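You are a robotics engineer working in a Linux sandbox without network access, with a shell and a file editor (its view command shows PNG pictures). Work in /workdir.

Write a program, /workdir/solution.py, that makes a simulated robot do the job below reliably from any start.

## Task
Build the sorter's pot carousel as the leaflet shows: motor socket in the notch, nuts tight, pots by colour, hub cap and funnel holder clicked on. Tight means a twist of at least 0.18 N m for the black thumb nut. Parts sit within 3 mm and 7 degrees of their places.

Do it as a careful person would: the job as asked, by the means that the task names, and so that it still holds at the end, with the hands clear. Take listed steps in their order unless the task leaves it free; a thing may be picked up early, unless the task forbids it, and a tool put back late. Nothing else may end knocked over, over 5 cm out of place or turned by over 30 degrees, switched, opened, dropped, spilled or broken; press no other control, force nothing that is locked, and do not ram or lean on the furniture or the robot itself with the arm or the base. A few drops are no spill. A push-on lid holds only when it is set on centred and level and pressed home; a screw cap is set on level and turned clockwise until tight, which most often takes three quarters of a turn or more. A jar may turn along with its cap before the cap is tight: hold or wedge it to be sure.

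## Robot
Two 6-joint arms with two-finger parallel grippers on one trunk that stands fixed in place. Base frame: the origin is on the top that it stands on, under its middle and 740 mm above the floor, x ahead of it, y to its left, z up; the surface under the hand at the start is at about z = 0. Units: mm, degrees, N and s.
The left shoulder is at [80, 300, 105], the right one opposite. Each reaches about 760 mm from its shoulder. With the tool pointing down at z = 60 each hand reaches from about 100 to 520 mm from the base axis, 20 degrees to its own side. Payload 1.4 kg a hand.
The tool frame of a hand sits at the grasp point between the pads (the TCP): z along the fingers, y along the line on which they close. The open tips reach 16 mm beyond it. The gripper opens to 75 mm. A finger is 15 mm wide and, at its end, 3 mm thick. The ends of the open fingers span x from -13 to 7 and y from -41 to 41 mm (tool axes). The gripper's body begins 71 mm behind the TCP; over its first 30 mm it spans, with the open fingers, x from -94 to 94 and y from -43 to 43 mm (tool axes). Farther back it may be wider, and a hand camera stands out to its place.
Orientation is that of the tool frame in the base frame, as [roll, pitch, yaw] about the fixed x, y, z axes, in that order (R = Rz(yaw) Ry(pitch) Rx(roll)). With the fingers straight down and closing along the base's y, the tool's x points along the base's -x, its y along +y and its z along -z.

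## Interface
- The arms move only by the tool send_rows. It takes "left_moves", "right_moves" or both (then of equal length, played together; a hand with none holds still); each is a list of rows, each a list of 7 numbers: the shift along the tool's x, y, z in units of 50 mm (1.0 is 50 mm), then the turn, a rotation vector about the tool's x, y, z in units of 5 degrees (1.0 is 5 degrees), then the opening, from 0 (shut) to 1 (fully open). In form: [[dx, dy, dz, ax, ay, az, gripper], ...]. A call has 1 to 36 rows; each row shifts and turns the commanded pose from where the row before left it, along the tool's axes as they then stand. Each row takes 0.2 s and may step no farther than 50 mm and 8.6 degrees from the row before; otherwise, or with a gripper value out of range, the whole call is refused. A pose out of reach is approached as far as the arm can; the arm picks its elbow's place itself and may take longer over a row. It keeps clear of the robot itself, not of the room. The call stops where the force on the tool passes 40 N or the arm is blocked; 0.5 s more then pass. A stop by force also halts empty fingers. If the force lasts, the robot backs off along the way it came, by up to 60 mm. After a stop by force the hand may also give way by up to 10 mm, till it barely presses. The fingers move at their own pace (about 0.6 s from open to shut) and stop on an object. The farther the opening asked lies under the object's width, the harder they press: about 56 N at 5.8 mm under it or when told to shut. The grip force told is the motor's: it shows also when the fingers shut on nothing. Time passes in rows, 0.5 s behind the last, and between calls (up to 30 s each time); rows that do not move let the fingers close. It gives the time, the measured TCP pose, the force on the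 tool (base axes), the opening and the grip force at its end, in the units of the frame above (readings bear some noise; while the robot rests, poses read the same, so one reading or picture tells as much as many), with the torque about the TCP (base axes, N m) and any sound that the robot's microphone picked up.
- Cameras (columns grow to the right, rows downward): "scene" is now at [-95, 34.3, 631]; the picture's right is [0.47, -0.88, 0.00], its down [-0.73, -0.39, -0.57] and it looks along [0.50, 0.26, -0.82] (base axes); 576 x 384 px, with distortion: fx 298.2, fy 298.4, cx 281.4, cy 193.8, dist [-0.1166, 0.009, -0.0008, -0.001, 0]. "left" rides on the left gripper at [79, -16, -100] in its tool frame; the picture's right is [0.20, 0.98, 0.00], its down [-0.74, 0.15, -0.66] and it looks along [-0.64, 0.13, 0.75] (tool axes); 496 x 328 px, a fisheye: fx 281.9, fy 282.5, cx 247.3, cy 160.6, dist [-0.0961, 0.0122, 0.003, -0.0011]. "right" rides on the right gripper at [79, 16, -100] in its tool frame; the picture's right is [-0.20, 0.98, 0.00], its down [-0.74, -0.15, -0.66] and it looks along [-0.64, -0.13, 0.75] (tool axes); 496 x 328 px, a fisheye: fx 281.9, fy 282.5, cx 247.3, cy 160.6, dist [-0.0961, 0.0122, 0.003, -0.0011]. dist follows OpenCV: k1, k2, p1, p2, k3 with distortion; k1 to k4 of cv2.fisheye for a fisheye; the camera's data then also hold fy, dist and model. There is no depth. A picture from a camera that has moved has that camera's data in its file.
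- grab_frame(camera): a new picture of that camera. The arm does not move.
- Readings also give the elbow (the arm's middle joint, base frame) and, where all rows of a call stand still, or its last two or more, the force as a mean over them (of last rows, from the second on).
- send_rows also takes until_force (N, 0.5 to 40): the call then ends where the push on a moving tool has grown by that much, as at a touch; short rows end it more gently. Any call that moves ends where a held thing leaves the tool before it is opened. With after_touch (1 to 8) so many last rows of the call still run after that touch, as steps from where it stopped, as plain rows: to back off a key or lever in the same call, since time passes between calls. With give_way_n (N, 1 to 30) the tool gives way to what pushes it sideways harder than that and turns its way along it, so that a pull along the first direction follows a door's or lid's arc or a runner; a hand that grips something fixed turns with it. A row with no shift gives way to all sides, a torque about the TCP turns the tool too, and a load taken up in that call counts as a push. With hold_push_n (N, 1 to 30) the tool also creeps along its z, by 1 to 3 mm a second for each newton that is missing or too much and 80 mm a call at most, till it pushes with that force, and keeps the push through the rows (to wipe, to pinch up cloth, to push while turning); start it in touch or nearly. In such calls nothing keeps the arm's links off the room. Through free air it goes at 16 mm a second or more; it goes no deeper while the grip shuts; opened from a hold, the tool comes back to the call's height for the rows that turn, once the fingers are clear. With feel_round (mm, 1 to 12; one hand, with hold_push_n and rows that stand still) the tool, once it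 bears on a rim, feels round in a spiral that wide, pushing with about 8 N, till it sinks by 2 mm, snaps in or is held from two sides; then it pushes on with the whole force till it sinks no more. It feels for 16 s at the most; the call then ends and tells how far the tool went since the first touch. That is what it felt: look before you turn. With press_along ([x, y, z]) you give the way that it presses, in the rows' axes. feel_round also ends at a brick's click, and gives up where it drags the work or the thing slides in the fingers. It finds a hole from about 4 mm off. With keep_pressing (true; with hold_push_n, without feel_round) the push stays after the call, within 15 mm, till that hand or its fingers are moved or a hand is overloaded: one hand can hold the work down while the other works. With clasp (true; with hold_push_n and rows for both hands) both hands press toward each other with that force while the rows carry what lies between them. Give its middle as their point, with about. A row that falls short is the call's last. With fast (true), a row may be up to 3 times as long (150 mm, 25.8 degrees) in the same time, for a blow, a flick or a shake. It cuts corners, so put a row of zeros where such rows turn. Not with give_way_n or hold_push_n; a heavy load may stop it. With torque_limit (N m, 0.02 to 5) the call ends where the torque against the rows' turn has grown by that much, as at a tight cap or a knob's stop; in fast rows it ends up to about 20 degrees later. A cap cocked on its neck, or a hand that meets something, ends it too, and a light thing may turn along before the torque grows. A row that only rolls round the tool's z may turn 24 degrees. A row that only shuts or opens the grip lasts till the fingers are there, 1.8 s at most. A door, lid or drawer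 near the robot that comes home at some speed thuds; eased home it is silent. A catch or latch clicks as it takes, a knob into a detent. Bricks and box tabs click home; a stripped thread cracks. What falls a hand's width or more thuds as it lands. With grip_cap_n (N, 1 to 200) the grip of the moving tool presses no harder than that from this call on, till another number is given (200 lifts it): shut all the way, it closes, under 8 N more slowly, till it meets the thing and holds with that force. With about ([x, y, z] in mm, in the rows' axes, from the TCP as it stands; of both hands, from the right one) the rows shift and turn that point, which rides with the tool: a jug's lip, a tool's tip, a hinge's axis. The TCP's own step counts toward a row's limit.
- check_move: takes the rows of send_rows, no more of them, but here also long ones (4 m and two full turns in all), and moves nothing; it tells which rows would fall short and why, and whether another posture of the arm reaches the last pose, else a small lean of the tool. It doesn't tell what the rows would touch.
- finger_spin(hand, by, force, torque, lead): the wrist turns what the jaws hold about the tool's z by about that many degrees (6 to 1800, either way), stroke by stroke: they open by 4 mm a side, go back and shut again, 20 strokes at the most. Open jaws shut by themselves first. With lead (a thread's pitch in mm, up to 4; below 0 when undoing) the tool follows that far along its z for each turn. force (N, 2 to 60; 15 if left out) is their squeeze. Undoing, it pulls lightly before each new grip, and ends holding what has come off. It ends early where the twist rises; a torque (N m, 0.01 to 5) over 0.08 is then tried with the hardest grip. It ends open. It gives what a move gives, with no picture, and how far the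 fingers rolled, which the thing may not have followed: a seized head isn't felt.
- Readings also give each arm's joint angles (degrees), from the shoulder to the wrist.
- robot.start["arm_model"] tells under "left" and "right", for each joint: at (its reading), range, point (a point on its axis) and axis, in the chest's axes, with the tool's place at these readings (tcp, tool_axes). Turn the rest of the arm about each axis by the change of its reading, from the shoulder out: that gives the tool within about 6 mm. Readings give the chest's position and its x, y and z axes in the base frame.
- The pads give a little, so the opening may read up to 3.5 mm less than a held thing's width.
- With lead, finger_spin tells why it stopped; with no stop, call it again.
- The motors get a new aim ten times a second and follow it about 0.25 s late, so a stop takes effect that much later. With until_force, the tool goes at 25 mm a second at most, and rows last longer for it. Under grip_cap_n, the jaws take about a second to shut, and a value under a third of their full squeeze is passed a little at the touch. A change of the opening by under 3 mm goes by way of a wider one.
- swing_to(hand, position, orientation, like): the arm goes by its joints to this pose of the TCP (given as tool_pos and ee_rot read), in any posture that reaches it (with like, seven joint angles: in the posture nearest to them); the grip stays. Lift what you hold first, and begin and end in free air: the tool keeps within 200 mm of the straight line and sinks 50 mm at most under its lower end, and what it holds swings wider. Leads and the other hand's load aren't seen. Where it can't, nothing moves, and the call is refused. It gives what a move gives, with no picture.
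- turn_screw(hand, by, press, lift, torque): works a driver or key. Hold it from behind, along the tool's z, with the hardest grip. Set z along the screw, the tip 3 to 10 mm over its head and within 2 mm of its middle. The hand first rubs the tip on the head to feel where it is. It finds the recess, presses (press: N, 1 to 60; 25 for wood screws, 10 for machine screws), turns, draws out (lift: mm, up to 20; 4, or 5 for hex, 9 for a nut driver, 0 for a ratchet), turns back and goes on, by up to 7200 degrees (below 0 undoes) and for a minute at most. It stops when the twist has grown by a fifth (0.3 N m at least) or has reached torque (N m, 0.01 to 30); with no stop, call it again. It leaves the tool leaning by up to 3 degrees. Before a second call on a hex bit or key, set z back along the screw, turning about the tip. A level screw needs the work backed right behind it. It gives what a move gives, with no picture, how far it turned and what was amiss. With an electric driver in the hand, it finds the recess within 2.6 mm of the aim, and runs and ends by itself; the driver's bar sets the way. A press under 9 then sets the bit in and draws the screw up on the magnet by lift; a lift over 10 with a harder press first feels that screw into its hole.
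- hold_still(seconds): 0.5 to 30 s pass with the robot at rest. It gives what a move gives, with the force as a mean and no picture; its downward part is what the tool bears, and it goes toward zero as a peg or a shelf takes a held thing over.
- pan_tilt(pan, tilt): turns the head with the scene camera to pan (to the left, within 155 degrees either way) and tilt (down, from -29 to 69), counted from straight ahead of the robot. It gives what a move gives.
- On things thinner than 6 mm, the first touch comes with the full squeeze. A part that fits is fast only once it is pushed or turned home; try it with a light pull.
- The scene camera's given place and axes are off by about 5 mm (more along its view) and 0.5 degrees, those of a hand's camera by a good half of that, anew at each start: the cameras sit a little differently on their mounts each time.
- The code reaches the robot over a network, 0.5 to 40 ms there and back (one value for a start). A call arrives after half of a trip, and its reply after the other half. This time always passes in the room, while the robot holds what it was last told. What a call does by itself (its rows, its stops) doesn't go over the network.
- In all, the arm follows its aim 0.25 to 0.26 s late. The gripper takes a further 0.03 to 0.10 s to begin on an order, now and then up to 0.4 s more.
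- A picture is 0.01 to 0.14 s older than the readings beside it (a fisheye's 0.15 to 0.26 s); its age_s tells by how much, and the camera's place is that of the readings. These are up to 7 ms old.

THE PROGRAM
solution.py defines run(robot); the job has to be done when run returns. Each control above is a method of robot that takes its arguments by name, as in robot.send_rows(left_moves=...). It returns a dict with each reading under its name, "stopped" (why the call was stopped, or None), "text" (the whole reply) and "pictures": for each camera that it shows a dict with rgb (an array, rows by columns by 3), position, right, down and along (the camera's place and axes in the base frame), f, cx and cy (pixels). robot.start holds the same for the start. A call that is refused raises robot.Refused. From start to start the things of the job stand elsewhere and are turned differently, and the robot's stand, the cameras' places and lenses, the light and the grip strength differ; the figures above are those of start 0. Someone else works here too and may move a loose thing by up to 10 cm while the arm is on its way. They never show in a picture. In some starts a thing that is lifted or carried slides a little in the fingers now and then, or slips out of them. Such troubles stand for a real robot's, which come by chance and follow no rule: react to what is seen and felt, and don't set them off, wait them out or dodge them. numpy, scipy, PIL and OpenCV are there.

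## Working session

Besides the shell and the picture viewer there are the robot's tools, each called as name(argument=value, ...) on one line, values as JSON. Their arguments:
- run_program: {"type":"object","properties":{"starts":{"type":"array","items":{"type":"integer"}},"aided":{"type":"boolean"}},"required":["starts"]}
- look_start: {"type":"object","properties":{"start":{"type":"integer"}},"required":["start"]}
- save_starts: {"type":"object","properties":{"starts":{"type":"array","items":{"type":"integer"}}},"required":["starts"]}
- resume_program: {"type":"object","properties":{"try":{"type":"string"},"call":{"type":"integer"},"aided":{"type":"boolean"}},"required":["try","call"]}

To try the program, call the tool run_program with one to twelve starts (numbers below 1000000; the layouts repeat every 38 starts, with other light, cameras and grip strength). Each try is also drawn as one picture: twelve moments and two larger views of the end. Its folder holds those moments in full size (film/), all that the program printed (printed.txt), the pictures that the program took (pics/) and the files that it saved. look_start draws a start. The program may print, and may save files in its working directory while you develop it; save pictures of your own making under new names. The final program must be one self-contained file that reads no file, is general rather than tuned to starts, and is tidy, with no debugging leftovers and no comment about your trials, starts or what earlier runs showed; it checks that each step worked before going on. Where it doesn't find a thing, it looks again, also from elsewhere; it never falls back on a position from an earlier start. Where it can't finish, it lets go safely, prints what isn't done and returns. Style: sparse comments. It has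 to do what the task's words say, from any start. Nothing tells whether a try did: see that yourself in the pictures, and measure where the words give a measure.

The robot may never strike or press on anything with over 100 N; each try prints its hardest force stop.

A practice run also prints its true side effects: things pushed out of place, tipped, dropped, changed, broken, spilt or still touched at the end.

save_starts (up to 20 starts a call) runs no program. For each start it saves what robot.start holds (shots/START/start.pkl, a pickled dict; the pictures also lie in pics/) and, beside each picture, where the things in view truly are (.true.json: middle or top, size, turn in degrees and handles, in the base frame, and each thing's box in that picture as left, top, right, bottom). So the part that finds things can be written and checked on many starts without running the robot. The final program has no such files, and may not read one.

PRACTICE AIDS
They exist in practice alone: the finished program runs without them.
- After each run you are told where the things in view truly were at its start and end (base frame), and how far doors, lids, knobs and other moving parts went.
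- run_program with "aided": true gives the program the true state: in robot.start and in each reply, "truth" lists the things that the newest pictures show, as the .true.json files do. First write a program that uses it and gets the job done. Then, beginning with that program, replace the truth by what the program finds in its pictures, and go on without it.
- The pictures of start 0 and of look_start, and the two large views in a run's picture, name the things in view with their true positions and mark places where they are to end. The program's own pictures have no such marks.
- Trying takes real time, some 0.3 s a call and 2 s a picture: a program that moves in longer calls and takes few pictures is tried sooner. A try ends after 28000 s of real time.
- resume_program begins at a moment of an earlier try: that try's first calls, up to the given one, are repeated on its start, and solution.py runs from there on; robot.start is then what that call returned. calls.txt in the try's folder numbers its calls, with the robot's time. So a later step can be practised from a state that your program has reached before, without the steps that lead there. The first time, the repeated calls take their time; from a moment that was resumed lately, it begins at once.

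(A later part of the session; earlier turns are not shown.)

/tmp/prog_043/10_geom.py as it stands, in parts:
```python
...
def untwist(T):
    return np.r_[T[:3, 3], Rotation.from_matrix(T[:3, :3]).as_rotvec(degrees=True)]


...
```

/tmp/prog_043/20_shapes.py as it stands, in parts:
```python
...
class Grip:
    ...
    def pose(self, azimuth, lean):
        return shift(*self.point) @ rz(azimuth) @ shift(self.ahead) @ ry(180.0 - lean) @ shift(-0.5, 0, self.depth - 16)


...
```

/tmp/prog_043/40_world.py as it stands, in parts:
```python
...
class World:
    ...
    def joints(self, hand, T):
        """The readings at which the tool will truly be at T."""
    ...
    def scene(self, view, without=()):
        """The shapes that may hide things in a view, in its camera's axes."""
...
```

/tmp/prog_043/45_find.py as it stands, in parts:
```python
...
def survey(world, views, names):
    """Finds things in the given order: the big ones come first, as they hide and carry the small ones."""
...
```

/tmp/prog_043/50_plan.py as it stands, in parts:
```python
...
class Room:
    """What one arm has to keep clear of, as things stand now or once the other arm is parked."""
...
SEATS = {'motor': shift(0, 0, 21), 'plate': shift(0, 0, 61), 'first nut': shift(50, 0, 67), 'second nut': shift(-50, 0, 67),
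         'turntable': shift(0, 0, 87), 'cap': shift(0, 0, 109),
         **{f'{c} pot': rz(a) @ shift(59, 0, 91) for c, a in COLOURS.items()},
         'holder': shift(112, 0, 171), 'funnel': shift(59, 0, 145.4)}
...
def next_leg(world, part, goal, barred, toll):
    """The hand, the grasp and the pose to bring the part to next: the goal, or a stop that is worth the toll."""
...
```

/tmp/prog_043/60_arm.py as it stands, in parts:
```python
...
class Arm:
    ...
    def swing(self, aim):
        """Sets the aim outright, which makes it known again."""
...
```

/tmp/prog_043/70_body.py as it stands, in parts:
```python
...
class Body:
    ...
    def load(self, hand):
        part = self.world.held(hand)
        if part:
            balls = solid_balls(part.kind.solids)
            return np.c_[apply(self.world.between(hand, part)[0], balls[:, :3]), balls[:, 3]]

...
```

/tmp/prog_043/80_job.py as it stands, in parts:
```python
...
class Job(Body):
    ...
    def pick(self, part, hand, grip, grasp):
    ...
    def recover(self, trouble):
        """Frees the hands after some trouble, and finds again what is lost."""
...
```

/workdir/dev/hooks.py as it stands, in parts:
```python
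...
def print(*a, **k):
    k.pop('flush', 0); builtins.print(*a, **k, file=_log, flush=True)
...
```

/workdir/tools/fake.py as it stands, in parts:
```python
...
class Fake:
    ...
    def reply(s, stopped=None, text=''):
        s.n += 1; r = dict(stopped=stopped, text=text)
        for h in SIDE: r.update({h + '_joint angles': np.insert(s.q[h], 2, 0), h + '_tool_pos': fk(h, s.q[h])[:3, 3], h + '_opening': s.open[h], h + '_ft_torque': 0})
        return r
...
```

```bash
cd /workdir; cat prog/70_body.py prog/45_find.py
```

```text
# ---------------------------------------------------------------- looking about and getting about

SLID, MOVED = np.array([4, 1, 4, 3, 8, 3.0]), np.array([6, 6, 0.5, 0.3, 0.3, 8])
INWARD = np.array([48, 0, 70, 75, 90, 0.0])
TIPS = np.array([(0, 38.0, 16), (0, -38.0, 16)])
FLICKS = np.array([[(0, 0, 0, 80), (30, 15, 20, 0)], [(0, 0, 50, 0), (35, 20, 0, 70)]])
SNAP = [0, 0, 0, 75, 75, 75]
FIRST = ['basket', 'leaflet', 'base']
LARGE = ['plate', 'white tray', 'grey tray', 'basket', 'leaflet']
SMALL = ['plate', 'turntable', 'base', 'holder', 'funnel', *(f'{colour} pot' for colour in COLOURS), 'cap', 'motor',
         'first nut', 'second nut']


class Body:
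    def __init__(self, robot):
        self.robot, self.world = robot, World()
        take_readings(self.world, robot.start)
        self.arms = {hand: Arm(robot, self.world, hand) for hand in SIDE}
        self.finger_views, self.view, self.mistaken = dict.fromkeys(SIDE, 0), None, []

    def picture(self, camera):
        return self.world.view(camera, self.robot.grab_frame(camera=camera)['pictures'][camera])

    def panorama(self, pans=(48, 12, -25)):
        views = []
        for pan in pans:
            take_readings(self.world, self.robot.pan_tilt(pan=pan, tilt=52))
            views.append(self.picture('scene'))
        return views

    def middle(self, part):
        return apply(self.world.pose(part), part.kind.shape.middle)

    def look(self, hand, *wanted):
        """Takes a picture and corrects the estimate by all that is near. Gives the scores of those parts."""
        world, held = self.world, self.world.held(hand)
        self.view = view = self.picture(hand)
        if held:
            world.loosen(held, 0.03 * SLID)
        elif self.finger_views[hand] < 4:
            self.finger_views[hand] += world.see_fingers(view)
        eye, base = world.pose(world.camera(view))[:3, 3], world.parts['base']
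        away = {p: norm(self.middle(p) - eye) for p in world.known() if not p.kind.rough and p.parent != OTHER[hand]}
        near = sorted((p for p in away if away[p] < 330 or p in wanted), key=lambda p: away[p] / p.kind.shape.radius)
        strays = {p: (SLID, p) if p is held else (MOVED, p if p.parent is None else base) for p in wanted}
        return {p: world.see(view, p, *strays.get(p, ())) for p in near}

    def sight(self, hand, part):
        """Looks at a part that stands free. Tells whether it is where it was; if it has moved, it is found anew."""
        world, score = self.world, self.look(hand, part)[part]
        before, middle = world.pose(part), self.middle(part)
        on_carousel = apply(before, part.kind.shape.points)[:, 2].min() > 17
        if score > 0.72 and (part.sure or part.name not in ('motor', 'funnel')) or score and on_carousel:
            return True
        if not find(world, [self.view], part, middle):
            if score or self.covered(hand, part):
                return True
            raise Lost(part)
        step = inv(before) @ world.pose(part)
        turn = abs(wrap(heading(step), 360 / part.kind.turns)) if part.kind.turns else 0
        same = norm(self.middle(part) - middle) < 12 and max(turn, tilt(step)) < 12
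        part.sure &= bool(same)
        return same

    def covered(self, hand, part):
        """Whether something stands between the hand's camera and a part."""
        line = np.linspace(self.middle(part), self.world.pose(self.world.cameras[hand])[:3, 3], 30)[4:]
        return Room(self.world, hand, [part]).distance(line[None]).min() < 3

    def load(self, hand):
        part = self.world.held(hand)
        if part:
            balls = solid_balls(part.kind.solids)
            return np.c_[apply(self.world.between(hand, part)[0], balls[:, :3]), balls[:, 3]]

    def spread(self, hand):
        return max(self.arms[hand].opening, self.world.opening[hand])

    def travel(self, hand, q, settle=False):
        arm = self.arms[hand]
        if arm.adrift:
            arm.swing(arm.aim)
        room = Room(self.world, hand)
        near = norm(room.tool(q)[:3, 3] - room.tool(arm.q)[:3, 3]) < 70
        ways = (room.path(arm.q, q, self.spread(hand), self.load(hand), margin) for margin in (22, 14, 8)[int(near):])
        way = next(filter(None, ways), None)
        if way is None:
            raise Trouble(f'the {hand} arm has no clear way')
        if not (arm.settle(way, tries=1) if settle else arm.send(arm.glide(way), rest=2)):
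            raise Trouble(f'the {hand} arm was stopped')

    def park(self, *hands):
        for hand in hands:
            if hand in self.world.hands and np.abs(self.arms[hand].q - PARKED).max() > 5:
                self.travel(hand, PARKED)

    def over(self, hand, tool, rise, back=0):
        """Readings about so far over a tool pose, and so far back from it, as far as the joints allow."""
        room = Room(self.world, hand)
        poses = np.array([shift(0, 0, k * rise * up) @ tool @ shift(0, 0, -k * (back + rise * (1 - up)))
                          for k in np.linspace(1, 0, 6) for up in (0.5, 1, 0)])
        q = np.clip(room.joints(poses), LOW + 4, HIGH - 4)
        q = q[(q[:, 2] > 26) & (outreach(q) > 45)]
        if not len(q):
            raise Trouble('a pose is out of reach')
        gap = np.min(room.clearance(q, self.spread(hand), self.load(hand)), 0)
        return q[np.argmax(np.minimum(gap, 18) - 0.2 * np.arange(len(q)))]

    def reach(self, hand, tool, tolerance=1.0):
        """Goes straight to a tool pose nearby."""
        arm, now = self.arms[hand], self.world.pose(hand)
        step = untwist(inv(now) @ tool)
        way = [self.world.joints(hand, now @ twist(step * k)) for k in ([1] if norm(step[:3]) < 25 else [0.5, 1])]
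        if not arm.settle(way, 0.4, tolerance):
            raise Trouble(f'the {hand} arm was stopped')

    def behold(self, point, appeal=lambda eye: 0.0, far=90):
        """Brings the camera of an empty hand to where it sees a point well; appeal rates its places. Gives the hand."""
        azimuth, lean, back = (a.ravel() for a in np.meshgrid(range(0, 360, 20), (-15, 0, 15, 30, 45, 60), far + np.r_[0, 40, 90]))
        tool, options = shift(*point) @ rz(azimuth) @ ry(180 - lean) @ shift(0.47 * back - 32, 0, -back), []
        for hand in self.world.hands:
            room = Room(self.world, hand, parked=True)
            q = room.joints(tool)
            cost = strain(q) + np.abs(lean) / 40 + back / 50 - appeal((tool @ camera_mount(hand))[:, :3, 3])
            ok = np.flatnonzero(np.isfinite(cost) & (tool[:, 2, 3] > 70))
            if len(ok) and not self.world.held(hand):
                options += [(cost[k], hand, q[k]) for k in ok[np.min(room.clearance(q[ok], 75), 0) > 22]]
        if not options:
            raise Trouble('no hand can look there')
        _, hand, q = min(options, key=lambda option: option[0])
        self.park(OTHER[hand])
        self.arms[hand].opening = 75.0
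        self.travel(hand, q)
        return hand

    def hooked(self, hand):
        """Takes a picture; gives for each finger's tip by how many pixels the shirt's colour is too near it."""
        self.view = view = self.picture(hand)
        apart = cv2.distanceTransform(np.uint8(cv2.blur(view.key('teal'), (9, 9)) < 0.6), cv2.DIST_L2, 5)
        return 26 - sample(apart, view.pixels(apply(inv(camera_mount(hand)), TIPS)))

    def flicks(self, hand, spot, tip):
        """Ways that swing the hand about a finger's tip over a spot, shutting the jaws, and end looking past the spot."""
        rng, balls = np.random.default_rng(0), hand_balls(hand, 75)
        calm, looking = np.array([(190, 25, 0, 0.0), (200, 45, 0, 0)])
        stops = [calm, calm, looking]
        for _ in range(600):
            legs = [np.linspace(a, b, 2 + int(norm((b - a) * (0.2, 1, 1, 1)) / 23))[1:] for a, b in zip(stops, stops[1:])]
            z, lean, roll, yaw = np.vstack(legs).T
            T = shift(spot[0] - 35 + lean / 2, spot[1], z) @ rx(roll) @ ry(180 - lean) @ rz(yaw) @ shift(*-tip)
            if np.isfinite(strain(ik(hand, T), 4)).all() and (apply(T, balls[:, :3])[..., 2] - balls[:, 3]).min() > 92:
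                yield ik(hand, T), [75 * (k % 2 == 0 or leg is legs[-1]) for k, leg in enumerate(legs) for _ in leg]
            swing, stray = FLICKS[rng.integers(2)]
            middle, swing = calm + rng.uniform(-1, 1, 4) * stray, rng.choice((-1, 1)) * rng.uniform(0.8, 1.15) * swing
            stops = [looking, calm, middle + swing, middle - swing, middle + swing, calm, looking]

    def pull_off(self, hand, spot, tip):
        """The other hand holds the shirt under the hooked finger, which pulls away from it while the jaws snap."""
        world, other, s = self.world, OTHER[hand], SIDE[hand]
        arm, helper, top = self.arms[hand], self.arms[other], shift(spot[0] - 28, spot[1], 215)
        k, bearing = np.array([0, 0.5, 1, 1.4]), np.degrees(np.arctan2(spot[1] + 300 * s, spot[0] - 78))
        poses = top @ shift(20 * k, 85 * s * k, 85 * k) @ rx(-s * (25 + 11 * k)) @ ry(155 - 18 * k) @ shift(*-tip)
        loose, *taut = (world.joints(hand, T) for T in poses)
        pinch = top @ shift(0, 0, -58) @ rz(bearing) @ ry(108) @ shift(0, 0, 8)
        before, beside = helper.q, world.joints(other, shift(0, 0, 30) @ pinch @ shift(0, 0, -110))
        survey(world, self.panorama(), FIRST)
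        self.travel(other, beside)
        arm.send(arm.glide([loose]), rest=1)
        if helper.send(helper.glide([world.joints(other, pinch)]), rest=1) and helper.grip(0):
            arm.send(arm.glide(taut, 1.3), rest=2)
            for _ in range(4):
                self.trace('pulled', norm(arm.miss(taut[-1])), arm.reply[hand + '_wrist_force'])
                if norm(arm.miss(taut[-1])) > 25:
                    arm.send([arm.aim] * 6, 0, SNAP)
            arm.send(arm.glide([loose], 1.3), rest=1)
        helper.grip(75)
        helper.send(helper.glide([beside]), rest=1)
        for _ in range(3):
            if self.hooked(other).max() < 0:
                break
            helper.send([helper.aim] * 6, 0, SNAP)
        self.travel(other, before)

    def unhook(self, hand, spot, tip):
        """Flicks and pulls in turn until the fingers are seen to be bare. Tells whether they are."""
        arm, flicks = self.arms[hand], self.flicks(hand, spot, tip)
        calm = next(flicks)
        for attempt in range(31):
            if attempt and not attempt % 5:
                try:
                    self.pull_off(hand, spot, tip)
                except Trouble as trouble:
                    print(f'The other hand cannot help with the shirt: {trouble}.')
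            if arm.adrift:
                arm.swing(arm.q + arm.sag(arm.q))
            way, openings = next(flicks, calm) if attempt % 5 else calm
            if not arm.send(way, 2, openings, fast=True):
                arm.grip(75)
            near = self.hooked(hand)
            self.trace('hooked', near, len(way))
            if near.max() < 0 and self.world.pose(hand)[2, 3] > 150:
                return True
        return False

    def clear_hand(self, hand):
        """A hand that starts in the basket may have the shirt hooked on a finger: gets it off where it lies."""
        world, home, near = self.world, self.arms[hand].q, self.hooked(hand)
        cloth = np.argwhere(self.view.key('teal') > 0.5)[::20, ::-1]
        if near.max() > 0 and 20 * len(cloth) > 0.08 * self.view.open.size:
            camera = world.pose(world.cameras[hand])
            spot = np.median(on_level(camera[:3, 3], self.view.rays(cloth) @ camera[:3, :3].T, 40), 0)
            if not self.unhook(hand, spot, TIPS[np.argmax(near)]):
                print(f'The shirt stays hooked on the {hand} hand, which is left where it was.')
                self.arms[hand].swing(home)
                world.hands.remove(hand)

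    def survey(self):
        """Finds the things with the scene camera, from postures that leave different places hidden."""
        world, views = self.world, self.panorama()
        survey(world, views, FIRST)
        self.park(*SIDE)
        views += self.panorama((-25, 12, 48))
        if world.parts['base'].T is not None and 'left' in world.hands:
            self.travel('left', INWARD)
            views += self.panorama((48,))
            self.park('left')
        for part in world.known():
            part.T = None
        survey(world, views, LARGE + SMALL)

    def outlooks(self, near):
        """Ever more views in which a missing part may show."""
        self.park(*SIDE)
        yield self.panorama()
        for hand in self.world.hands:
            self.travel(hand, INWARD)
            yield self.panorama((12 + 28 * SIDE[hand],))
            self.park(hand)
        spots = np.mgrid[90:541:150, -450:601:150, 0:1].reshape(3, -1).T
        for spot in [near, *spots[np.argsort(norm(spots - near, axis=1))]]:
            try:
                hand = self.behold(spot, far=190)
            except Trouble:
                continue
            self.look(hand)
            yield [self.view]

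    def locate(self, part):
        """Looks for a part near where it was, then everywhere."""
        world = self.world
        near = np.array([260, 300, 0.0]) if part.T is None else self.middle(part) * (1, 1, 0)
        wrong = [(p, 30) for p, name in self.mistaken if name == part.name]
        if part.T is not None and len(world.family(part)) == 1:
            self.mistaken.append((near, part.name))
        for views in self.outlooks(near):
            barred = wrong if views[0].camera == 'scene' else ()
            if find(world, views, part, near, barred) or find(world, views, part, None, barred):
                part.sure = False
                return
        part.T = None
        raise Trouble(f'the {part.name} is nowhere to be seen')

    def inspect(self, part):
        """Makes out from close by how a part lies, and on which side the motor has its socket."""
        world, votes, tried = self.world, np.zeros(4), np.zeros(4)
        for _ in range(7):
            middle, sides = self.middle(part), -(world.pose(part) @ rz(np.arange(4) * 90))[:, :3, 1]

            def shown(eye):
                return ramp(unit(eye - middle + (0, 0, 28)) @ sides.T, 0.2, 0.55) * (part.name == 'motor')

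            hand = self.behold(middle - (0, 0, 15), lambda eye: 4 * shown(eye) @ ((votes > -2.5) * 0.5 ** tried))
            if not self.sight(hand, part):
                votes, tried = np.zeros(4), np.zeros(4)
            if part.name == 'motor':
                votes += label_votes(world, self.view, part)
                tried += shown(world.pose(world.cameras[hand])[:3, 3])
                self.trace('votes', votes, tried)
                if np.diff(np.sort(votes))[-1] < 2.5:
                    continue
                world.attach(part, None, 90 * np.argmax(votes))
            part.sure = True
            return
        raise Trouble('the side of the motor with the socket does not show')


# ---------------------------------------------------------------- finding things anywhere
< truncated lines 290-295 >
...8)], rounded(140, 145, 12, 0), shift(0, 0, -8), range(-8, 9, 2)),
        'turntable': ([shift(0, 0, 7)], ring(88, 0), shift(0, 0, -7), [0])}


def sort_of(part):
    return part.name.split()[-1]


def blur(image, sigma):
    return cv2.GaussianBlur(image.astype(np.float32), (0, 0), sigma)


def correlate(image, template):
    return cv2.matchTemplate(image.astype(np.float32), template.astype(np.float32), cv2.TM_CCORR)


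def resting(shape, T, floor):
    """The pose T, raised or lowered till the shape touches the floor."""
    return shift(0, 0, floor - apply(T, shape.points)[..., 2].min(-1)) @ T


def floor_at(world, p, part=None):
    """The height of what lies under a point, and the way to that point from the nearest rim of a tray."""
    floor, away = 0.0, np.array([99.0, 0, 0])
    for tray in world.known():
        if sort_of(tray) == 'tray':
            T = world.pose(tray)
            at = apply(inv(T), np.r_[p[:2], 0])[:2]
            beyond = np.abs(at) - (139, 144)
            k = np.argmax(beyond)
            floor, away = 4.0 if beyond[k] < 0 else floor, min(away, T[:3, k] * np.sign(at[k]) * beyond[k], key=norm)
            if tray.name == 'white tray' and part and part.name in BERTHS:
                *middle, height, reach = BERTHS[part.name]
                floor = height if norm(at - middle) < reach else floor
    return floor, away


def on_level(eye, rays, z):
    return eye + rays * ((z - eye[2]) / np.minimum(rays[..., 2], -1e-3))[..., None]


def edge_chart(world, views, plane, step):
    """All views laid on a plane: its grid, the edges' doubled directions, the saturation, and where any view shows it."""
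    grid = np.dstack(np.meshgrid(np.arange(-60, 750, step), np.arange(-900, 901, step), [0.0]))
    total, seen = np.zeros((*grid.shape[:2], 3), np.float32), np.zeros(grid.shape[:2], np.float32)
    for view in views:
        C = apply(inv(world.pose(world.camera(view))) @ plane, grid)
        uv, coarse = view.pixels(C), C[::4, ::4].reshape(-1, 3)
        free = cast(world.scene(view), unit(coarse))[0] > norm(coarse, axis=1) - 25
        free = cv2.resize(free.reshape(C[::4, ::4].shape[:2]).astype(np.float32), C.shape[1::-1])
        shown = view.shows(uv) & (free > 0.95) & (C[..., 2] > 0.3 * norm(C, axis=2))
        tone, saturation = blur(sample(view.tone, np.clip(uv, -9, 999)), 0.7), sample(view.hsv, np.clip(uv, -9, 999))[..., 1]
        gx, gy = cv2.Sobel(tone, -1, 1, 0) / 4, cv2.Sobel(tone, -1, 0, 1) / 4
        power = np.sqrt((gx * gx + gy * gy).sum(2)) + 1e-6
        weight = 1 / power / (power + 0.06)
        total += np.dstack([(gx * gx - gy * gy).sum(2) * weight, 2 * (gx * gy).sum(2) * weight, saturation]) * shown[..., None]
        seen += shown
    return grid, *np.moveaxis(total / np.maximum(seen, 1)[..., None], 2, 0), np.minimum(seen, 1)


def find_by_rim(world, views, part, allowed, step=3.0):
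    """Scores and poses for a thing with no colour of its own, by its rim among the edges."""
    planes, loop, offset, yaws = RIMS[sort_of(part)]
    found, n = [], int(norm(loop, axis=1).max() / step) + 4
    for plane in planes:
        grid, cosine, sine, saturation, seen = edge_chart(world, views, plane, step)
        places = apply(plane, grid + offset[:3, 3])
        coloured = cv2.blur(ramp(saturation, 0.18, 0.32) * seen, (n, n)) / (cv2.blur(seen, (n, n)) + 0.01)
        fitting = allowed(places) * (np.abs(places[..., 2]) < 15) * (1 - 0.6 * ramp(coloured, 0.45, 0.85))
        for yaw in yaws:
            A, sides = apply(rz(yaw), loop)[:, :2] / step, np.zeros((4, 2 * n + 1, 2 * n + 1, 3), np.float32)
            for a, b in zip(A, np.roll(A, 1, 0)):
                x, y = unit(b - a)
                cv2.line(sides[round(np.arctan2(y, x) * 2 / np.pi) % 4], *np.round([a + n, b + n]).astype(int).tolist(),
                         (y * y - x * x, -2 * x * y, 1))
            scores = []
            for side in sides:
                c, s, shown = (cv2.filter2D(chart, -1, blur(side[..., k], 0.9) / side[..., 2].sum(), borderType=cv2.BORDER_CONSTANT)
                               for k, chart in enumerate((cosine, sine, seen)))
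                scores.append((c + s + 0.05) / (0.25 + 0.8 * shown))
            score = (np.mean(scores, 0) + np.min(scores, 0)) / 2 * fitting
            for _ in range(3):
                at = np.unravel_index(np.argmax(score), score.shape)
                found.append((score[at], plane @ shift(*grid[at]) @ rz(yaw) @ offset))
                score[norm(grid - grid[at], axis=2) < 130] = 0
    return sorted(found, key=lambda f: -f[0])


class Patch:
    """A small square picture of a paint's key round a point in the room, less what known things account for."""
    SIZE, MORE = 20, 12

    def __init__(self, world, view, scene, paint, point, reach):
        self.camera, self.paint = world.pose(world.camera(view)), PAINTS.index(paint)
        centre = apply(inv(self.camera), point)
        step = max(reach / norm(centre) / (self.SIZE - 5), 0.5 / view.f[0])
        right = unit(np.cross((0, 1, 0), centre))
        grid = np.arange(-self.SIZE - self.MORE, self.SIZE + self.MORE + 1) * step
        self.rays = unit(unit(centre) + grid[None, :, None] * right + grid[:, None, None] * np.cross(unit(centre), right))
        uv, self.soft = view.pixels(self.rays), max(1 / (step * view.f[0]), 0.6)
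        dist, paints = (a.reshape(uv.shape[:2]) for a in cast(scene, self.rays.reshape(-1, 3))[:2])
        taken = cv2.dilate((paints == self.paint).astype(np.uint8), np.ones((3, 3)), iterations=int(2 * self.soft + 1))
        self.valid = view.shows(uv) & (dist > norm(centre) - 0.5 * reach) & (taken == 0)
        self.key = sample(view.key(paint), np.clip(uv, -9, 999)) * self.valid

    def match(self, shape, T, slide):
        """How well the shape's paint covers the key, slid by up to so many cells; its share in sight; the ray there."""
        rays = self.rays[self.MORE:-self.MORE, self.MORE:-self.MORE]
        dist, paints = cast([(shape, inv(self.camera) @ T)], rays.reshape(-1, 3))[:2]
        painted = (paints == self.paint).reshape(rays.shape[:2])
        model, around = blur(painted, self.soft), 0.5 + 0.5 * (blur(painted, 2 + self.soft) > 0.04)
        cut = slice(self.MORE - slide, len(self.key) - self.MORE + slide)
        key, valid = self.key[cut, cut], self.valid[cut, cut]
        both, shown = correlate(key, model), np.maximum(correlate(valid, model ** 2), 0) + 1e-3
        share = shown / ((model ** 2).sum() + 0.01)
        score = both / np.sqrt(shown * (np.maximum(correlate(key ** 2, around), 0) + 1e-3)) * ramp(both / shown, 0.1, 0.45)
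        i, j = np.unravel_index(np.argmax(score * ramp(share, 0.1, 0.6)), score.shape)
        ray = self.camera[:3, :3] @ self.rays[self.SIZE + self.MORE - slide + i, self.SIZE + self.MORE - slide + j]
        return score[i, j], min(share[i, j], 1.0), ray


def blobs(view, camera, scene, paint, height, reach, allowed):
    """Points at a height in the room where a paint stands out on about the right scale, and nothing known explains it."""
    key = blur(view.key(paint) * view.open, 0.8)
    uv = 2 * np.argwhere(key[::2, ::2] > 0.25)[:, ::-1]
    uv, sums = uv[::1 + len(uv) // 6000], cv2.integral(key)
    rays = view.rays(uv)
    points = on_level(camera[:3, 3], rays @ camera[:3, :3].T, height)
    away, (dist, paints) = norm(points - camera[:3, 3], axis=1), cast(scene, rays)[:2]

    def mean(radius):
        (u0, v0), (u1, v1) = (np.clip(uv + s * (radius * view.f[0] / away + 1)[:, None], 0, (view.w, view.h)).astype(int).T for s in (-1, 1))
        return (sums[v1, u1] - sums[v0, u1] - sums[v1, u0] + sums[v0, u0]) / np.maximum((u1 - u0) * (v1 - v0), 1)

    worth = key[uv[:, 1], uv[:, 0]] * (mean(0.5 * reach) - mean(1.8 * reach)) / (mean(0.5 * reach) + 0.1)
    worth *= allowed(points) & (dist > away - reach / 2) & (paints != PAINTS.index(paint))
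    for _ in range(8):
        if worth.max(initial=0) > 0.1:
            yield points[np.argmax(worth)]
            worth[norm(points - points[np.argmax(worth)], axis=1) < max(reach, 25)] = 0


def find_by_paint(world, views, part, shape, allowed):
    """Scores and poses for a coloured part: tries its ways to rest on each blob, then checks them in all views."""
    paint, found = part.kind.paint, []
    painted = shape.faces[shape.paint == PAINTS.index(paint)].reshape(-1, 3)
    anchor = (painted.min(0) + painted.max(0)) / 2
    reach = norm(painted - anchor, axis=1).max()
    step = {0: 360, 1: 12, 2: 12}.get(part.kind.turns)
    rests = [resting(shape, rz(yaw) @ ry(lean) @ shift(*-anchor), 0)
             for lean, step in RESTS.get(part.name, [(0, step)]) for yaw in range(0, 360 // (part.kind.turns or 1), step)]
    height = np.mean([apply(T, anchor)[2] for T in rests])
    scenes = [world.scene(view, world.family(part)) for view in views]
    for view, scene in zip(views, scenes):
        camera = world.pose(world.camera(view))
        for seed in blobs(view, camera, scene, paint, height + 2, reach, allowed):
            patch, eye, matches = Patch(world, view, scene, paint, seed, reach), camera[:3, 3], []
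            for T in rests:
                at = apply(T, anchor)
                floor = floor_at(world, on_level(eye, seed - eye, at[2] + 6), part)[0]
                score, share, ray = patch.match(shape, shift(*on_level(eye, seed - eye, at[2] + floor) - at) @ T, Patch.MORE)
                floor = floor_at(world, on_level(eye, ray, at[2] + 6), part)[0]
                matches.append((score * ramp(share, 0.1, 0.6), shift(*on_level(eye, ray, at[2] + floor) - at) @ T))
            found += sorted(matches, key=lambda f: -f[0])[:5]
    checked = []
    for first, T in distinct(sorted(found, key=lambda f: -f[0])[:60])[:12]:
        score, share = np.array([Patch(world, view, scene, paint, apply(T, anchor), reach).match(shape, T, 5)[:2]
                                 for view, scene in zip(views, scenes)]).T
        checked.append(((first * 0.5 + score @ share ** 2) / (0.55 + share @ share), T))
    return sorted(checked, key=lambda f: -f[0])


def distinct(found):
    kept = []
    for score, T in found:
        if all(norm(untwist(inv(other) @ T)) > 11 for _, other in kept):
            kept.append((score, T))
    return kept


def lie(world, part, T):
    """The likely pose of a part found at T, and its doubts: it lies flat, but may lean away from a tray's rim."""
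    middle = apply(T, part.kind.shape.middle)
    floor, away = floor_at(world, middle, part)
    lean, rise = np.full(2, 5 if part.name == 'funnel' else 0.3), 6 if part.name == 'leaflet' else 0.7
    if sort_of(part) == 'nut' and norm(away) < 18:
        axis = np.cross((0, 0, 1), unit(away))
        lean, rise = 2 + np.abs(axis[:2]) * (5 if floor else 11), 1.3
        T = resting(part.kind.shape, twist(np.r_[middle, axis * (4 if floor else 16)]) @ shift(*-middle) @ T, floor)
    elif part.kind.grips and norm(away) < part.kind.shape.radius + 5:
        lean, rise = lean + 2.5, 2
    return T, np.array([9, 9, rise, *lean, 3 if part.kind.rough else 9])


def find(world, views, part, near=None, barred=(), least=1.28):
    """Looks for a part all over the views, or near a point, and enters it in the estimate. Tells whether it is there."""
    def allowed(P):
        ok = (P[..., 0] > -40) & (P[..., 0] < 660) & (np.hypot(P[..., 0] - 60, np.abs(P[..., 1]) - 300) < 680)
        if near is not None:
            ok &= norm(P[..., :2] - near[:2], axis=-1) < 170
        for p, radius in barred:
            ok &= norm(P[..., :2] - p[:2], axis=-1) > radius
        return ok

    family = world.family(part)
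    shape = joined([(p.kind.shape, np.eye(4) if p is part else world.between(part, p)[0]) for p in family])
    if part.kind.paint:
        found = distinct([f for f in find_by_paint(world, views, part, shape, allowed) if f[0] > 0.5])[:5]
    else:
        found = [f for f in find_by_rim(world, views, part, allowed)[:1] if f[0] > 0.3]
    if part.name == 'turntable':
        found = [(score + 0.25, shift(0, 0, floor_at(world, T[:3, 3])[0]) @ T) for score, T in found]
    if part.name in ('turntable', 'motor'):
        found = [(score, T @ rz(yaw)) for score, T in found[:2] for yaw in range(0, 90, 10)]
    best = (0.0, None)
    for score, T in found:
        guess, doubts = lie(world, part, T)
        R, fits = np.kron(np.eye(2), guess[:3, :3]), []
        for view in views:
            camera = world.pose(world.camera(view))
            fit = view.refine(shape, inv(camera) @ guess, R.T @ np.diag(np.square(doubts * 0.6)) @ R, world.scene(view, family))
            fits += [(fit.count, fit.score, camera @ fit.T)] if fit and fit.count else []
        total = score + sum(count * value for count, value, _ in fits) / (sum(f[0] for f in fits) + 10)
        if total > best[0]:
            best = total, T
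            count, value, fitted = max(fits, key=lambda f: f[0] * f[1] ** 3, default=(0, 0, guess))
            if value > 0.6:
                best = total, shift(*fitted[:2, 3] - guess[:2, 3], 0) @ T @ rz(heading(inv(T) @ fitted) if part.kind.turns else 0)
    total, T = best
    if total < least:
        return False
    if part.T is not None and part.name == 'motor':
        T = T @ rz(90 * np.round(heading(inv(T) @ world.pose(part)) / 90))
    world.put(part, *lie(world, part, T))
    for view in views:
        world.see(view, part)
    return True


def survey(world, views, names):
    """Finds things in the given order: the big ones come first, as they hide and carry the small ones."""
    for name in names:
        part, plate = world.parts[name], world.parts['plate']
        trays = [(world.pose(p)[:3, 3], 255) for p in world.known() if sort_of(p) == 'tray' and p is not part]
        near = world.pose(plate)[:3, 3] if name == 'white tray' and plate.T is not None else None
        large = part.kind.rough
        find(world, views, part, near, trays if large and name != 'leaflet' else (), 1.0 if large else 1.28)


def label_votes(world, view, motor):
    """For the motor's four sides: how surely the pale label, which is over the socket, shows there or does not."""
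    x, z = (a.ravel() for a in np.meshgrid(np.arange(-12, 13, 2.0), np.arange(14, 27, 1.5)))
    band, rim = np.c_[x, np.full(len(x), -21.3), z], np.c_[x, np.full((len(x), 2), (-21.3, 35))]
    votes = np.zeros(4)
    for k in range(4):
        T = world.between(world.camera(view), motor)[0] @ rz(90 * k)
        C = apply(T, np.vstack([band, rim]))
        clear = view.shows(view.pixels(C)) & (cast(world.scene(view), unit(C))[0] > norm(C, axis=1) - 3)
        light = np.median(sample(view.img, np.clip(view.pixels(C), -9, 999)).max(1).reshape(2, -1), 1)
        facing = T[:3, 1] @ unit(C[0])
        weight = ramp(facing, 0.15, 0.33) * ramp(16 * facing * view.f[0] / norm(C[0]), 2.5, 5) * (clear.mean() > 0.85)
        votes[k] = weight * np.clip((light[0] / (light[1] + 0.01) - 0.49) / 0.045, -4, 4)
    return votes
```

```bash
cd /workdir; sed -n '338,372p' runs/043_start1084/calls.txt | cut -c1-260; ls runs/043_start1084 runs/043_start1090; cat prog/hooks* 2>/dev/null | head -5; cat mk; ls dev* hooks* 2>/dev/null
```

```text
338 756.9 s send_rows
339 758.3 s send_rows
340 758.3 s grab_frame
341 763.6 s send_rows
342 768.4 s send_rows
343 768.4 s grab_frame
344 771.8 s send_rows
345 771.8 s grab_frame
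346 772.8 s send_rows
347 773.6 s swing_to
348 780.2 s send_rows
349 780.2 s grab_frame
350 781.4 s send_rows
351 782.1 s swing_to
352 788.9 s send_rows
353 788.9 s grab_frame
354 791.5 s send_rows
355 791.5 s grab_frame
356 792.5 s send_rows
357 793.4 s swing_to
358 801.2 s send_rows
359 802.5 s send_rows
360 802.5 s grab_frame
361 803.6 s send_rows
362 804.5 s swing_to
363 812.3 s send_rows
364 815.0 s send_rows
365 815.0 s grab_frame
366 816.2 s send_rows
367 816.9 s swing_to
368 821.6 s send_rows
runs/043_start1084:
calls.txt
film
film.png
pics
printed.txt
solution.py

runs/043_start1090:
calls.txt
film
film.png
pics
printed.txt
solution.py
#!/bin/bash
# ./mk  -> final ; ./mk NAME -> with dev hooks and dev/NAME.py
cd /workdir
if [ -z "$1" ]; then cat prog/*.py | grep -vE "^ *self\.(trace|mark)\(" > solution.py; else (cat prog/*.py dev/util.py; for n in "$@"; do echo; cat dev/$n.py; done) > solution.py; fi
python3 -c "import ast;ast.parse(open('solution.py').read())" && wc -l solution.py
dev:
d1.py
e1.py
e2.py
e3.py
e4.py
fr.py
full.py
hooks.py
keep.py
p1.py
p2.py
p3.py
s1.py
s2.py
s3.py
s4.py
s5.py
s6.py
s7.py
s8.py
s9.py
t1.py
t2.py
t3.py
util.py
```

```bash
cd /workdir; ls runs/043_start1084/pics | tail -30 | tr '\n' ' '; echo; ls runs/043_start1090/pics | grep png | tail -60 | tr '\n' ' '; cat dev/hooks.py; cat dev/full.py; python3 - <<'E'
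import pickle,glob,json
for s in (20,26):
    for f in glob.glob(f'/workdir/shots/{s}/pics/*scene.true.json')[:1]:
        d=json.load(open(f))
        for t in (d if isinstance(d,list) else d.get('things',d)):
            print(s, str(t)[:150])
E
```

```text
363_right.json 363_right.png 365_right.json 365_right.png 368_right.json 368_right.png 371_right.json 371_right.png 373_right.json 373_right.png 375_right.json 375_right.png 378_right.json 378_right.png 382_right.json 382_right.png 385_left.json 385_left.png 387_left.json 387_left.png 392_left.json 392_left.png 396_left.json 396_left.png 398_left.json 398_left.png 403_left.json 403_left.png 408_left.json 408_left.png 
146_left.png 151_left.png 157_left.png 163_left.png 167_left.png 169_left.png 171_left.png 176_left.png 178_left.png 181_left.png 183_left.png 186_left.png 189_left.png 191_left.png 193_left.png 197_left.png 199_left.png 201_left.png 204_left.png 207_left.png 210_left.png 219_left.png 227_left.png 235_left.png 244_left.png 252_left.png 260_left.png 267_left.png 273_right.png 275_right.png 279_left.png 281_left.png 285_scene.png 287_scene.png 289_scene.png 292_left.png 296_left.png 300_scene.png 302_scene.png 304_scene.png 306_left.png 308_left.png 311_scene.png 313_scene.png 315_scene.png 317_left.png 319_left.png 321_left.png 328_left.png 330_left.png 334_left.png 340_left.png 342_left.png 345_scene.png 347_scene.png 349_scene.png 352_scene.png 356_scene.png 359_right.png 362_left.png import traceback, builtins
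_log = open('log.txt', 'w')
def print(*a, **k):
    k.pop('flush', 0); builtins.print(*a, **k, file=_log, flush=True)
LIMIT = 2100
class Spy:
    def __init__(s, robot): s.r, s.n, s.start, s.Refused, s.truth, s.last, s.raw, s.t = robot, 0, robot.start, robot.Refused, {}, None, None, 0
    def __getattr__(s, name):
        f = getattr(s.r, name)
        def call(**kw):
            s.n += 1; r = f(**kw); s.last = r; s.t = r.get('time', s.t)
            if s.t > LIMIT or s.t and time.time() - T0 > 2900: raise TimeoutError('dev time guard')
            extra = [l for l in r['text'].split('\n') if not l.startswith(('left_', 'right_', 'time', 'chest', 'head pan', 'left joints allow', 'right joints allow')) and l.strip()]
            extra = [l for l in extra if not l.startswith('stops so far')]
            if extra and name not in ('grab_frame', 'check_move'): print('   TEXT', s.n, name, ' | '.join(extra)[:200])
            if name == 'grab_frame': s.truth = true_poses(r.get('truth')); s.raw = r.get('truth')
            return r
        return call
def dump(job):
    w = job.world; nm = lambda p: p if p is None or isinstance(p, str) else ('@' + p.name)
    nodes = lambda d: {k: (n.T, nm(n.parent), n.sure) for k, n in d.items()}
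    return dict(x=w.x.copy(), P=w.P.copy(), q=dict(w.q), opening=dict(w.opening), parts=nodes(w.parts), cameras=nodes(w.cameras), feet=nodes(w.feet), hands=list(w.hands),
                arms={h: (a.aim, a.bias, a.opening, a.adrift) for h, a in job.arms.items()}, fv=job.finger_views, n=job.robot.n, done=list(job.done), cam=job.view and job.view.camera)
def undump(w, d, job=None):
    w.x, w.P, w.q, w.opening, w.hands = d['x'].copy(), d['P'].copy(), dict(d['q']), dict(d['opening']), d.get('hands', list(SIDE))
    for g in ('parts', 'cameras', 'feet'):
        for k, (T, p, sure) in d[g].items():
            n = getattr(w, g)[k]; n.T, n.sure = T, sure; n.parent = w.parts[p[1:]] if p and p[0] == '@' else p
    if job:
        for h, v in d['arms'].items(): a = job.arms[h]; a.aim, a.bias, a.opening, a.adrift = v
        job.finger_views = d['fv']; job.robot.n = d['n']; job.done = d['done']
    return w
def checkpoint(job, tag):
    pickle.dump(dump(job), open(f'ck{job.robot.n}.pkl', 'wb')); print(f'CK {job.robot.n} {tag}  t={job.robot.t:.0f} cpu={time.process_time():.0f} real={time.time() - T0:.0f}')
def _trace(job, *a):
    if a[0] == 'TROUBLE' and not isinstance(a[1], Trouble): print(traceback.format_exc()[-600:])
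    print(f'[{job.robot.n}]', *[np.round(x, 2) if isinstance(x, (float, tuple)) else x for x in a], flush=True)
Body.trace, Body.mark, T0 = _trace, checkpoint, time.time()
_look, _find = Body.look, find
LAST = {}
def picture(job, camera):
    data = job.robot.grab_frame(camera=camera)['pictures'][camera]
    pickle.dump(dict(state={**dump(job), 'P': job.world.P.astype(np.float64)}, camera=camera, data=data, truth=job.robot.raw), open(f'v{job.robot.n}.pkl', 'wb'))
    LAST['job'] = job
    return job.world.view(camera, data)
def look(job, hand, *wanted, **k):
    seen = _look(job, hand, *wanted, **k); w = job.world
    print(f'  look {job.robot.n} {hand[0]}', ', '.join(f'{p.name.replace(" ", "")[:6].upper() if p in wanted else p.name.replace(" ", "")[:6]} {s:.2f}' for p, s in seen.items() if s or p in wanted))
    cv2.imwrite(f'o{job.robot.n:03d}.jpg', overlay(w, job.view, 2, str(job.robot.n), [p for p in w.known() if seen.get(p) or p in wanted]))
    return seen
def find(world, views, part, *a, **k):
    r = _find(world, views, part, *a, **k)
    print('  find', part.name, views[0].camera, r and f'{apply(world.pose(part), part.kind.shape.middle).round()} yaw {heading(world.pose(part)):.0f} tilt {tilt(world.pose(part)):.0f}')
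    return r
Body.picture, Body.look = picture, look
_settle = Arm.settle
def settle(arm, way, *a, **k):
    r = _settle(arm, way, *a, **k); m = arm.miss(way[-1])
    if norm(m) > 2: print('  settle miss', m.round(1), (arm.q - way[-1]).round(1))
    return r
Arm.settle = settle
def resume(robot, run, start, n):
    import glob
    f = f'/workdir/runs/{run:03d}_start{start}'
    job = Job(Spy(robot)); d = pickle.load(open((glob.glob(f'{f}/ck{n}.pkl') + glob.glob(f'{f}/v{n}.pkl'))[0], 'rb'))
    undump(job.world, d.get('state', d), job); job.view = type('V', (), dict(camera=d.get('state', d)['cam']))(); return job
_run = run
def final(spy):
    spy.t = 0; spy.r.pan_tilt(pan=25, tilt=52); raw = spy.r.grab_frame(camera='scene').get('truth')
    if not raw: return
    pickle.dump(raw, open('final.pkl', 'wb')); T = true_poses(raw); B = T.get('base'); out = []
    for t in raw:
        if t['name'] in TRUE and B is not None:
            n, off = TRUE[t['name']]; c = apply(inv(B), np.array(t['centre'], float))
            if n == 'nut': n = 'first nut' if c[0] > 0 else 'second nut'
            if n in SEATS:
                e = c - apply(SEATS[n], -np.array(off, float)); k = KINDS[n].turns
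                out.append(f"{n[:4]} {e.round().astype(int).tolist()} t{t.get('tilt')}" + (f" y{wrap(heading(inv(B) @ T[n]), 360 / k):.0f}" if k else ''))
    print('FINAL', '; '.join(out).replace(', ', ','))
def run(robot):
    spy = Spy(robot)
    try: _run(spy); final(spy)
    except Exception: print(traceback.format_exc())
20 {'name': 'carousel base', 'centre': [364.0, -84.0, 94.0], 'size': [220.0, 140.0, 187.0], 'yaw': -6.0, 'tilt': 0, 'foot_top_z': [0.0, 187.0], 'box': [2
20 {'name': 'stepper motor', 'centre': [282.0, -256.0, 53.0], 'size': [42.0, 49.0, 97.0], 'yaw': -179.0, 'tilt': 0, 'foot_top_z': [4.0, 101.0], 'box': [3
20 {'name': 'motor plate', 'centre': [342.0, -298.0, 15.0], 'size': [124.0, 42.0, 6.0], 'yaw': -90.0, 'tilt': 0, 'foot_top_z': [12.0, 18.0], 'box': [365,
20 {'name': 'turntable', 'centre': [388.0, 275.0, 15.0], 'size': [176.0, 176.0, 22.0], 'yaw': -90.0, 'tilt': 0, 'foot_top_z': [4.0, 26.0], 'box': [105, 1
20 {'name': 'red sorting pot', 'centre': [153.0, 201.0, 18.0], 'size': [46.0, 44.0, 36.0], 'yaw': -101.0, 'tilt': 0, 'foot_top_z': [0.0, 36.0], 'box': [1
20 {'name': 'yellow sorting pot', 'centre': [380.0, 112.0, 22.0], 'size': [46.0, 44.0, 36.0], 'yaw': -146.0, 'tilt': 0, 'foot_top_z': [4.0, 40.0], 'box':
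20 {'name': 'green sorting pot', 'centre': [61.0, 158.0, 18.0], 'size': [46.0, 44.0, 36.0], 'yaw': 69.0, 'tilt': 0, 'foot_top_z': [0.0, 36.0], 'box': [16
20 {'name': 'blue sorting pot', 'centre': [300.0, 44.0, 18.0], 'size': [46.0, 44.0, 36.0], 'yaw': 6.0, 'tilt': 0, 'foot_top_z': [0.0, 36.0], 'box': [232,
20 {'name': 'feed funnel', 'centre': [435.0, -360.0, 27.0], 'size': [48.0, 48.0, 46.0], 'yaw': -63.0, 'tilt': 0, 'foot_top_z': [4.0, 50.0], 'box': [399, 
20 {'name': 'black thumb nut', 'centre': [235.0, -321.0, 11.0], 'size': [26.0, 26.0, 14.0], 'yaw': -6.0, 'tilt': 0, 'foot_top_z': [4.0, 18.0], 'box': [41
20 {'name': 'black thumb nut', 'centre': [265.0, -466.0, 12.0], 'size': [26.0, 26.0, 14.0], 'yaw': -26.0, 'tilt': 8, 'foot_top_z': [3.0, 21.0]}
20 {'name': 'hub cap', 'centre': [415.0, 26.0, 8.0], 'size': [24.0, 24.0, 16.0], 'yaw': -5.0, 'tilt': 0, 'foot_top_z': [0.0, 16.0], 'box': [244, 153, 255
20 {'name': 'funnel holder', 'centre': [527.0, -336.0, 10.0], 'size': [91.0, 54.0, 20.0], 'yaw': 65.0, 'tilt': 0, 'foot_top_z': [0.0, 20.0], 'box': [369,
20 {'name': 'white motor tray', 'centre': [350.0, -333.0, 20.0], 'size': [290.0, 280.0, 40.0], 'yaw': -90.0, 'tilt': 0, 'foot_top_z': [0.0, 40.0], 'box':
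20 {'name': 'grey pot tray', 'centre': [350.0, 233.0, 5.0], 'size': [290.0, 280.0, 10.0], 'yaw': -90.0, 'tilt': 0, 'foot_top_z': [0.0, 10.0], 'box': [85,
20 {'name': 'green plug', 'centre': [260.0, 432.0, 7.0], 'size': [16.0, 14.0, 52.0], 'yaw': 180.0, 'tilt': 90, 'foot_top_z': [0.0, 14.0]}
26 {'name': 'carousel base', 'centre': [341.0, 95.0, 94.0], 'size': [220.0, 140.0, 187.0], 'yaw': 0.0, 'tilt': 0, 'foot_top_z': [0.0, 187.0], 'box': [239
26 {'name': 'stepper motor', 'centre': [181.0, -103.0, 49.0], 'size': [42.0, 49.0, 97.0], 'yaw': 111.0, 'tilt': 0, 'foot_top_z': [0.0, 97.0], 'box': [351
26 {'name': 'motor plate', 'centre': [350.0, -154.0, 15.0], 'size': [124.0, 42.0, 6.0], 'yaw': -90.0, 'tilt': 0, 'foot_top_z': [12.0, 18.0], 'box': [364,
26 {'name': 'turntable', 'centre': [388.0, 375.0, 15.0], 'size': [176.0, 176.0, 22.0], 'yaw': -90.0, 'tilt': 0, 'foot_top_z': [4.0, 26.0], 'box': [138, 1
26 {'name': 'red sorting pot', 'centre': [245.0, 298.0, 22.0], 'size': [46.0, 44.0, 36.0], 'yaw': -40.0, 'tilt': 0, 'foot_top_z': [4.0, 40.0], 'box': [16
26 {'name': 'yellow sorting pot', 'centre': [358.0, 233.0, 22.0], 'size': [46.0, 44.0, 36.0], 'yaw': -90.0, 'tilt': 0, 'foot_top_z': [4.0, 40.0], 'box': 
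26 {'name': 'green sorting pot', 'centre': [253.0, 404.0, 22.0], 'size': [46.0, 44.0, 36.0], 'yaw': 139.0, 'tilt': 0, 'foot_top_z': [4.0, 40.0], 'box': [
26 {'name': 'blue sorting pot', 'centre': [252.0, 224.0, 22.0], 'size': [46.0, 44.0, 36.0], 'yaw': 6.0, 'tilt': 0, 'foot_top_z': [4.0, 40.0], 'box': [202
26 {'name': 'feed funnel', 'centre': [493.0, -355.0, 19.0], 'size': [48.0, 48.0, 46.0], 'yaw': -145.0, 'tilt': 62, 'foot_top_z': [-22.0, 59.0], 'box': [4
26 {'name': 'black thumb nut', 'centre': [147.0, -195.0, 7.0], 'size': [26.0, 26.0, 14.0], 'yaw': 109.0, 'tilt': 0, 'foot_top_z': [0.0, 14.0], 'box': [40
26 {'name': 'black thumb nut', 'centre': [243.0, -295.0, 11.0], 'size': [26.0, 26.0, 14.0], 'yaw': 92.0, 'tilt': 0, 'foot_top_z': [4.0, 18.0], 'box': [45
26 {'name': 'hub cap', 'centre': [406.0, 230.0, 12.0], 'size': [24.0, 24.0, 16.0], 'yaw': 90.0, 'tilt': 0, 'foot_top_z': [4.0, 20.0], 'box': [225, 125, 2
26 {'name': 'funnel holder', 'centre': [436.0, -176.0, 14.0], 'size': [91.0, 54.0, 20.0], 'yaw': -25.0, 'tilt': 0, 'foot_top_z': [4.0, 24.0], 'box': [385
26 {'name': 'grey pot tray', 'centre': [350.0, 333.0, 5.0], 'size': [290.0, 280.0, 10.0], 'yaw': -90.0, 'tilt': 0, 'foot_top_z': [0.0, 10.0], 'box': [138
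26 {'name': 'white motor tray', 'centre': [358.0, -189.0, 20.0], 'size': [290.0, 280.0, 40.0], 'yaw': -90.0, 'tilt': 0, 'foot_top_z': [0.0, 40.0], 'box':
26 {'name': 'shirt basket', 'centre': [340.0, -532.0, 40.0], 'size': [340.0, 260.0, 80.0], 'yaw': 180.0, 'tilt': 0, 'foot_top_z': [0.0, 80.0], 'box': [48
```

View /workdir/runs/043_start1084/film.png

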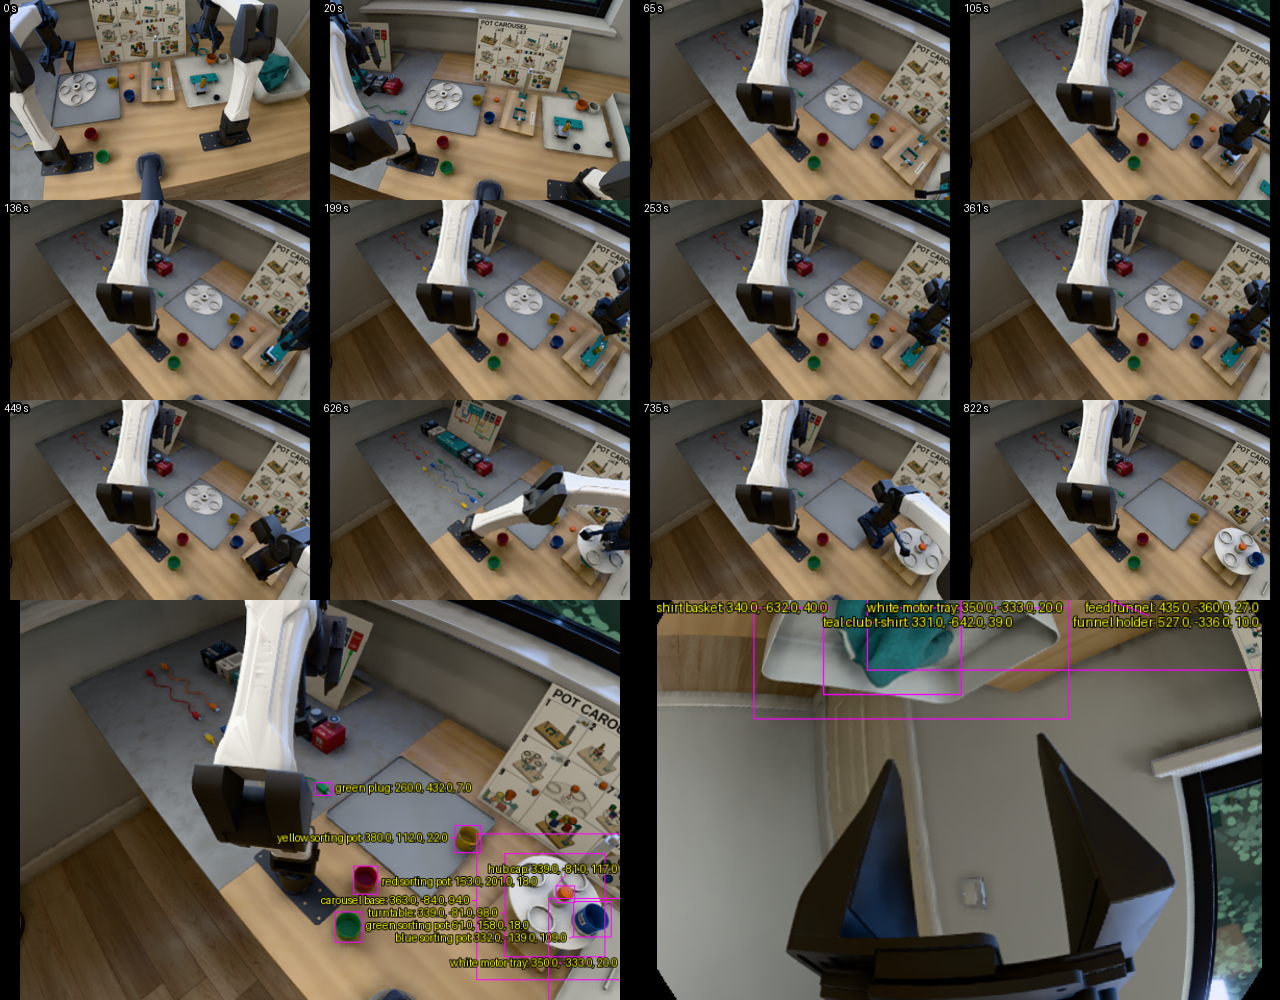

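```bash
cd /workdir; cat > dev/g1.py <<'E'
def _build(job):
    for hand, arm in job.arms.items():
        if job.world.pose(hand)[2, 3] < 170: arm.swing(arm.q + (0, -6, -10, -3, 0, 0))
    job.survey(); job.mark('surveyed')
    w = job.world; part = w.parts['green pot']
    for _ in range(3):
        try:
            hand, grip, grasp, stop = next_leg(w, part, w.pose(w.parts['base']) @ SEATS[part.name], job.barred, 5)
            q = Room(w, hand).joints(w.pose(part) @ grasp)
            print('leg', hand, stop is not None, q.round(), w.berth, untwist(grasp).round())
            job.barred.append((hand, w.pose(part) @ grasp))
            if job.pick(part, hand, grip, grasp): print('PICKED'); break
        except Trouble as e:
            print('TROUBLE', e, job.arms[hand].q.round(), repr(job.arms[hand].reply['text'][-900:])); job.recover(e)
Job.build = _build
E
./mk hooks g1
python3 - <<'E'
import cv2,numpy as np
n=['273_right','275_right','279_left','281_left','292_left','296_left','306_left','308_left','317_left','319_left','321_left','328_left','330_left','340_left','359_right','362_left']
im=[cv2.imread(f'/workdir/runs/043_start1090/pics/{k}.png') for k in n]
for i,k in zip(im,n): cv2.putText(i,k,(5,20),0,0.7,(0,255,255),2)
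cv2.imwrite('/tmp/a.png',np.vstack([np.hstack(im[k:k+4]) for k in range(0,16,4)]))
E
```

```text
2458 solution.py
```

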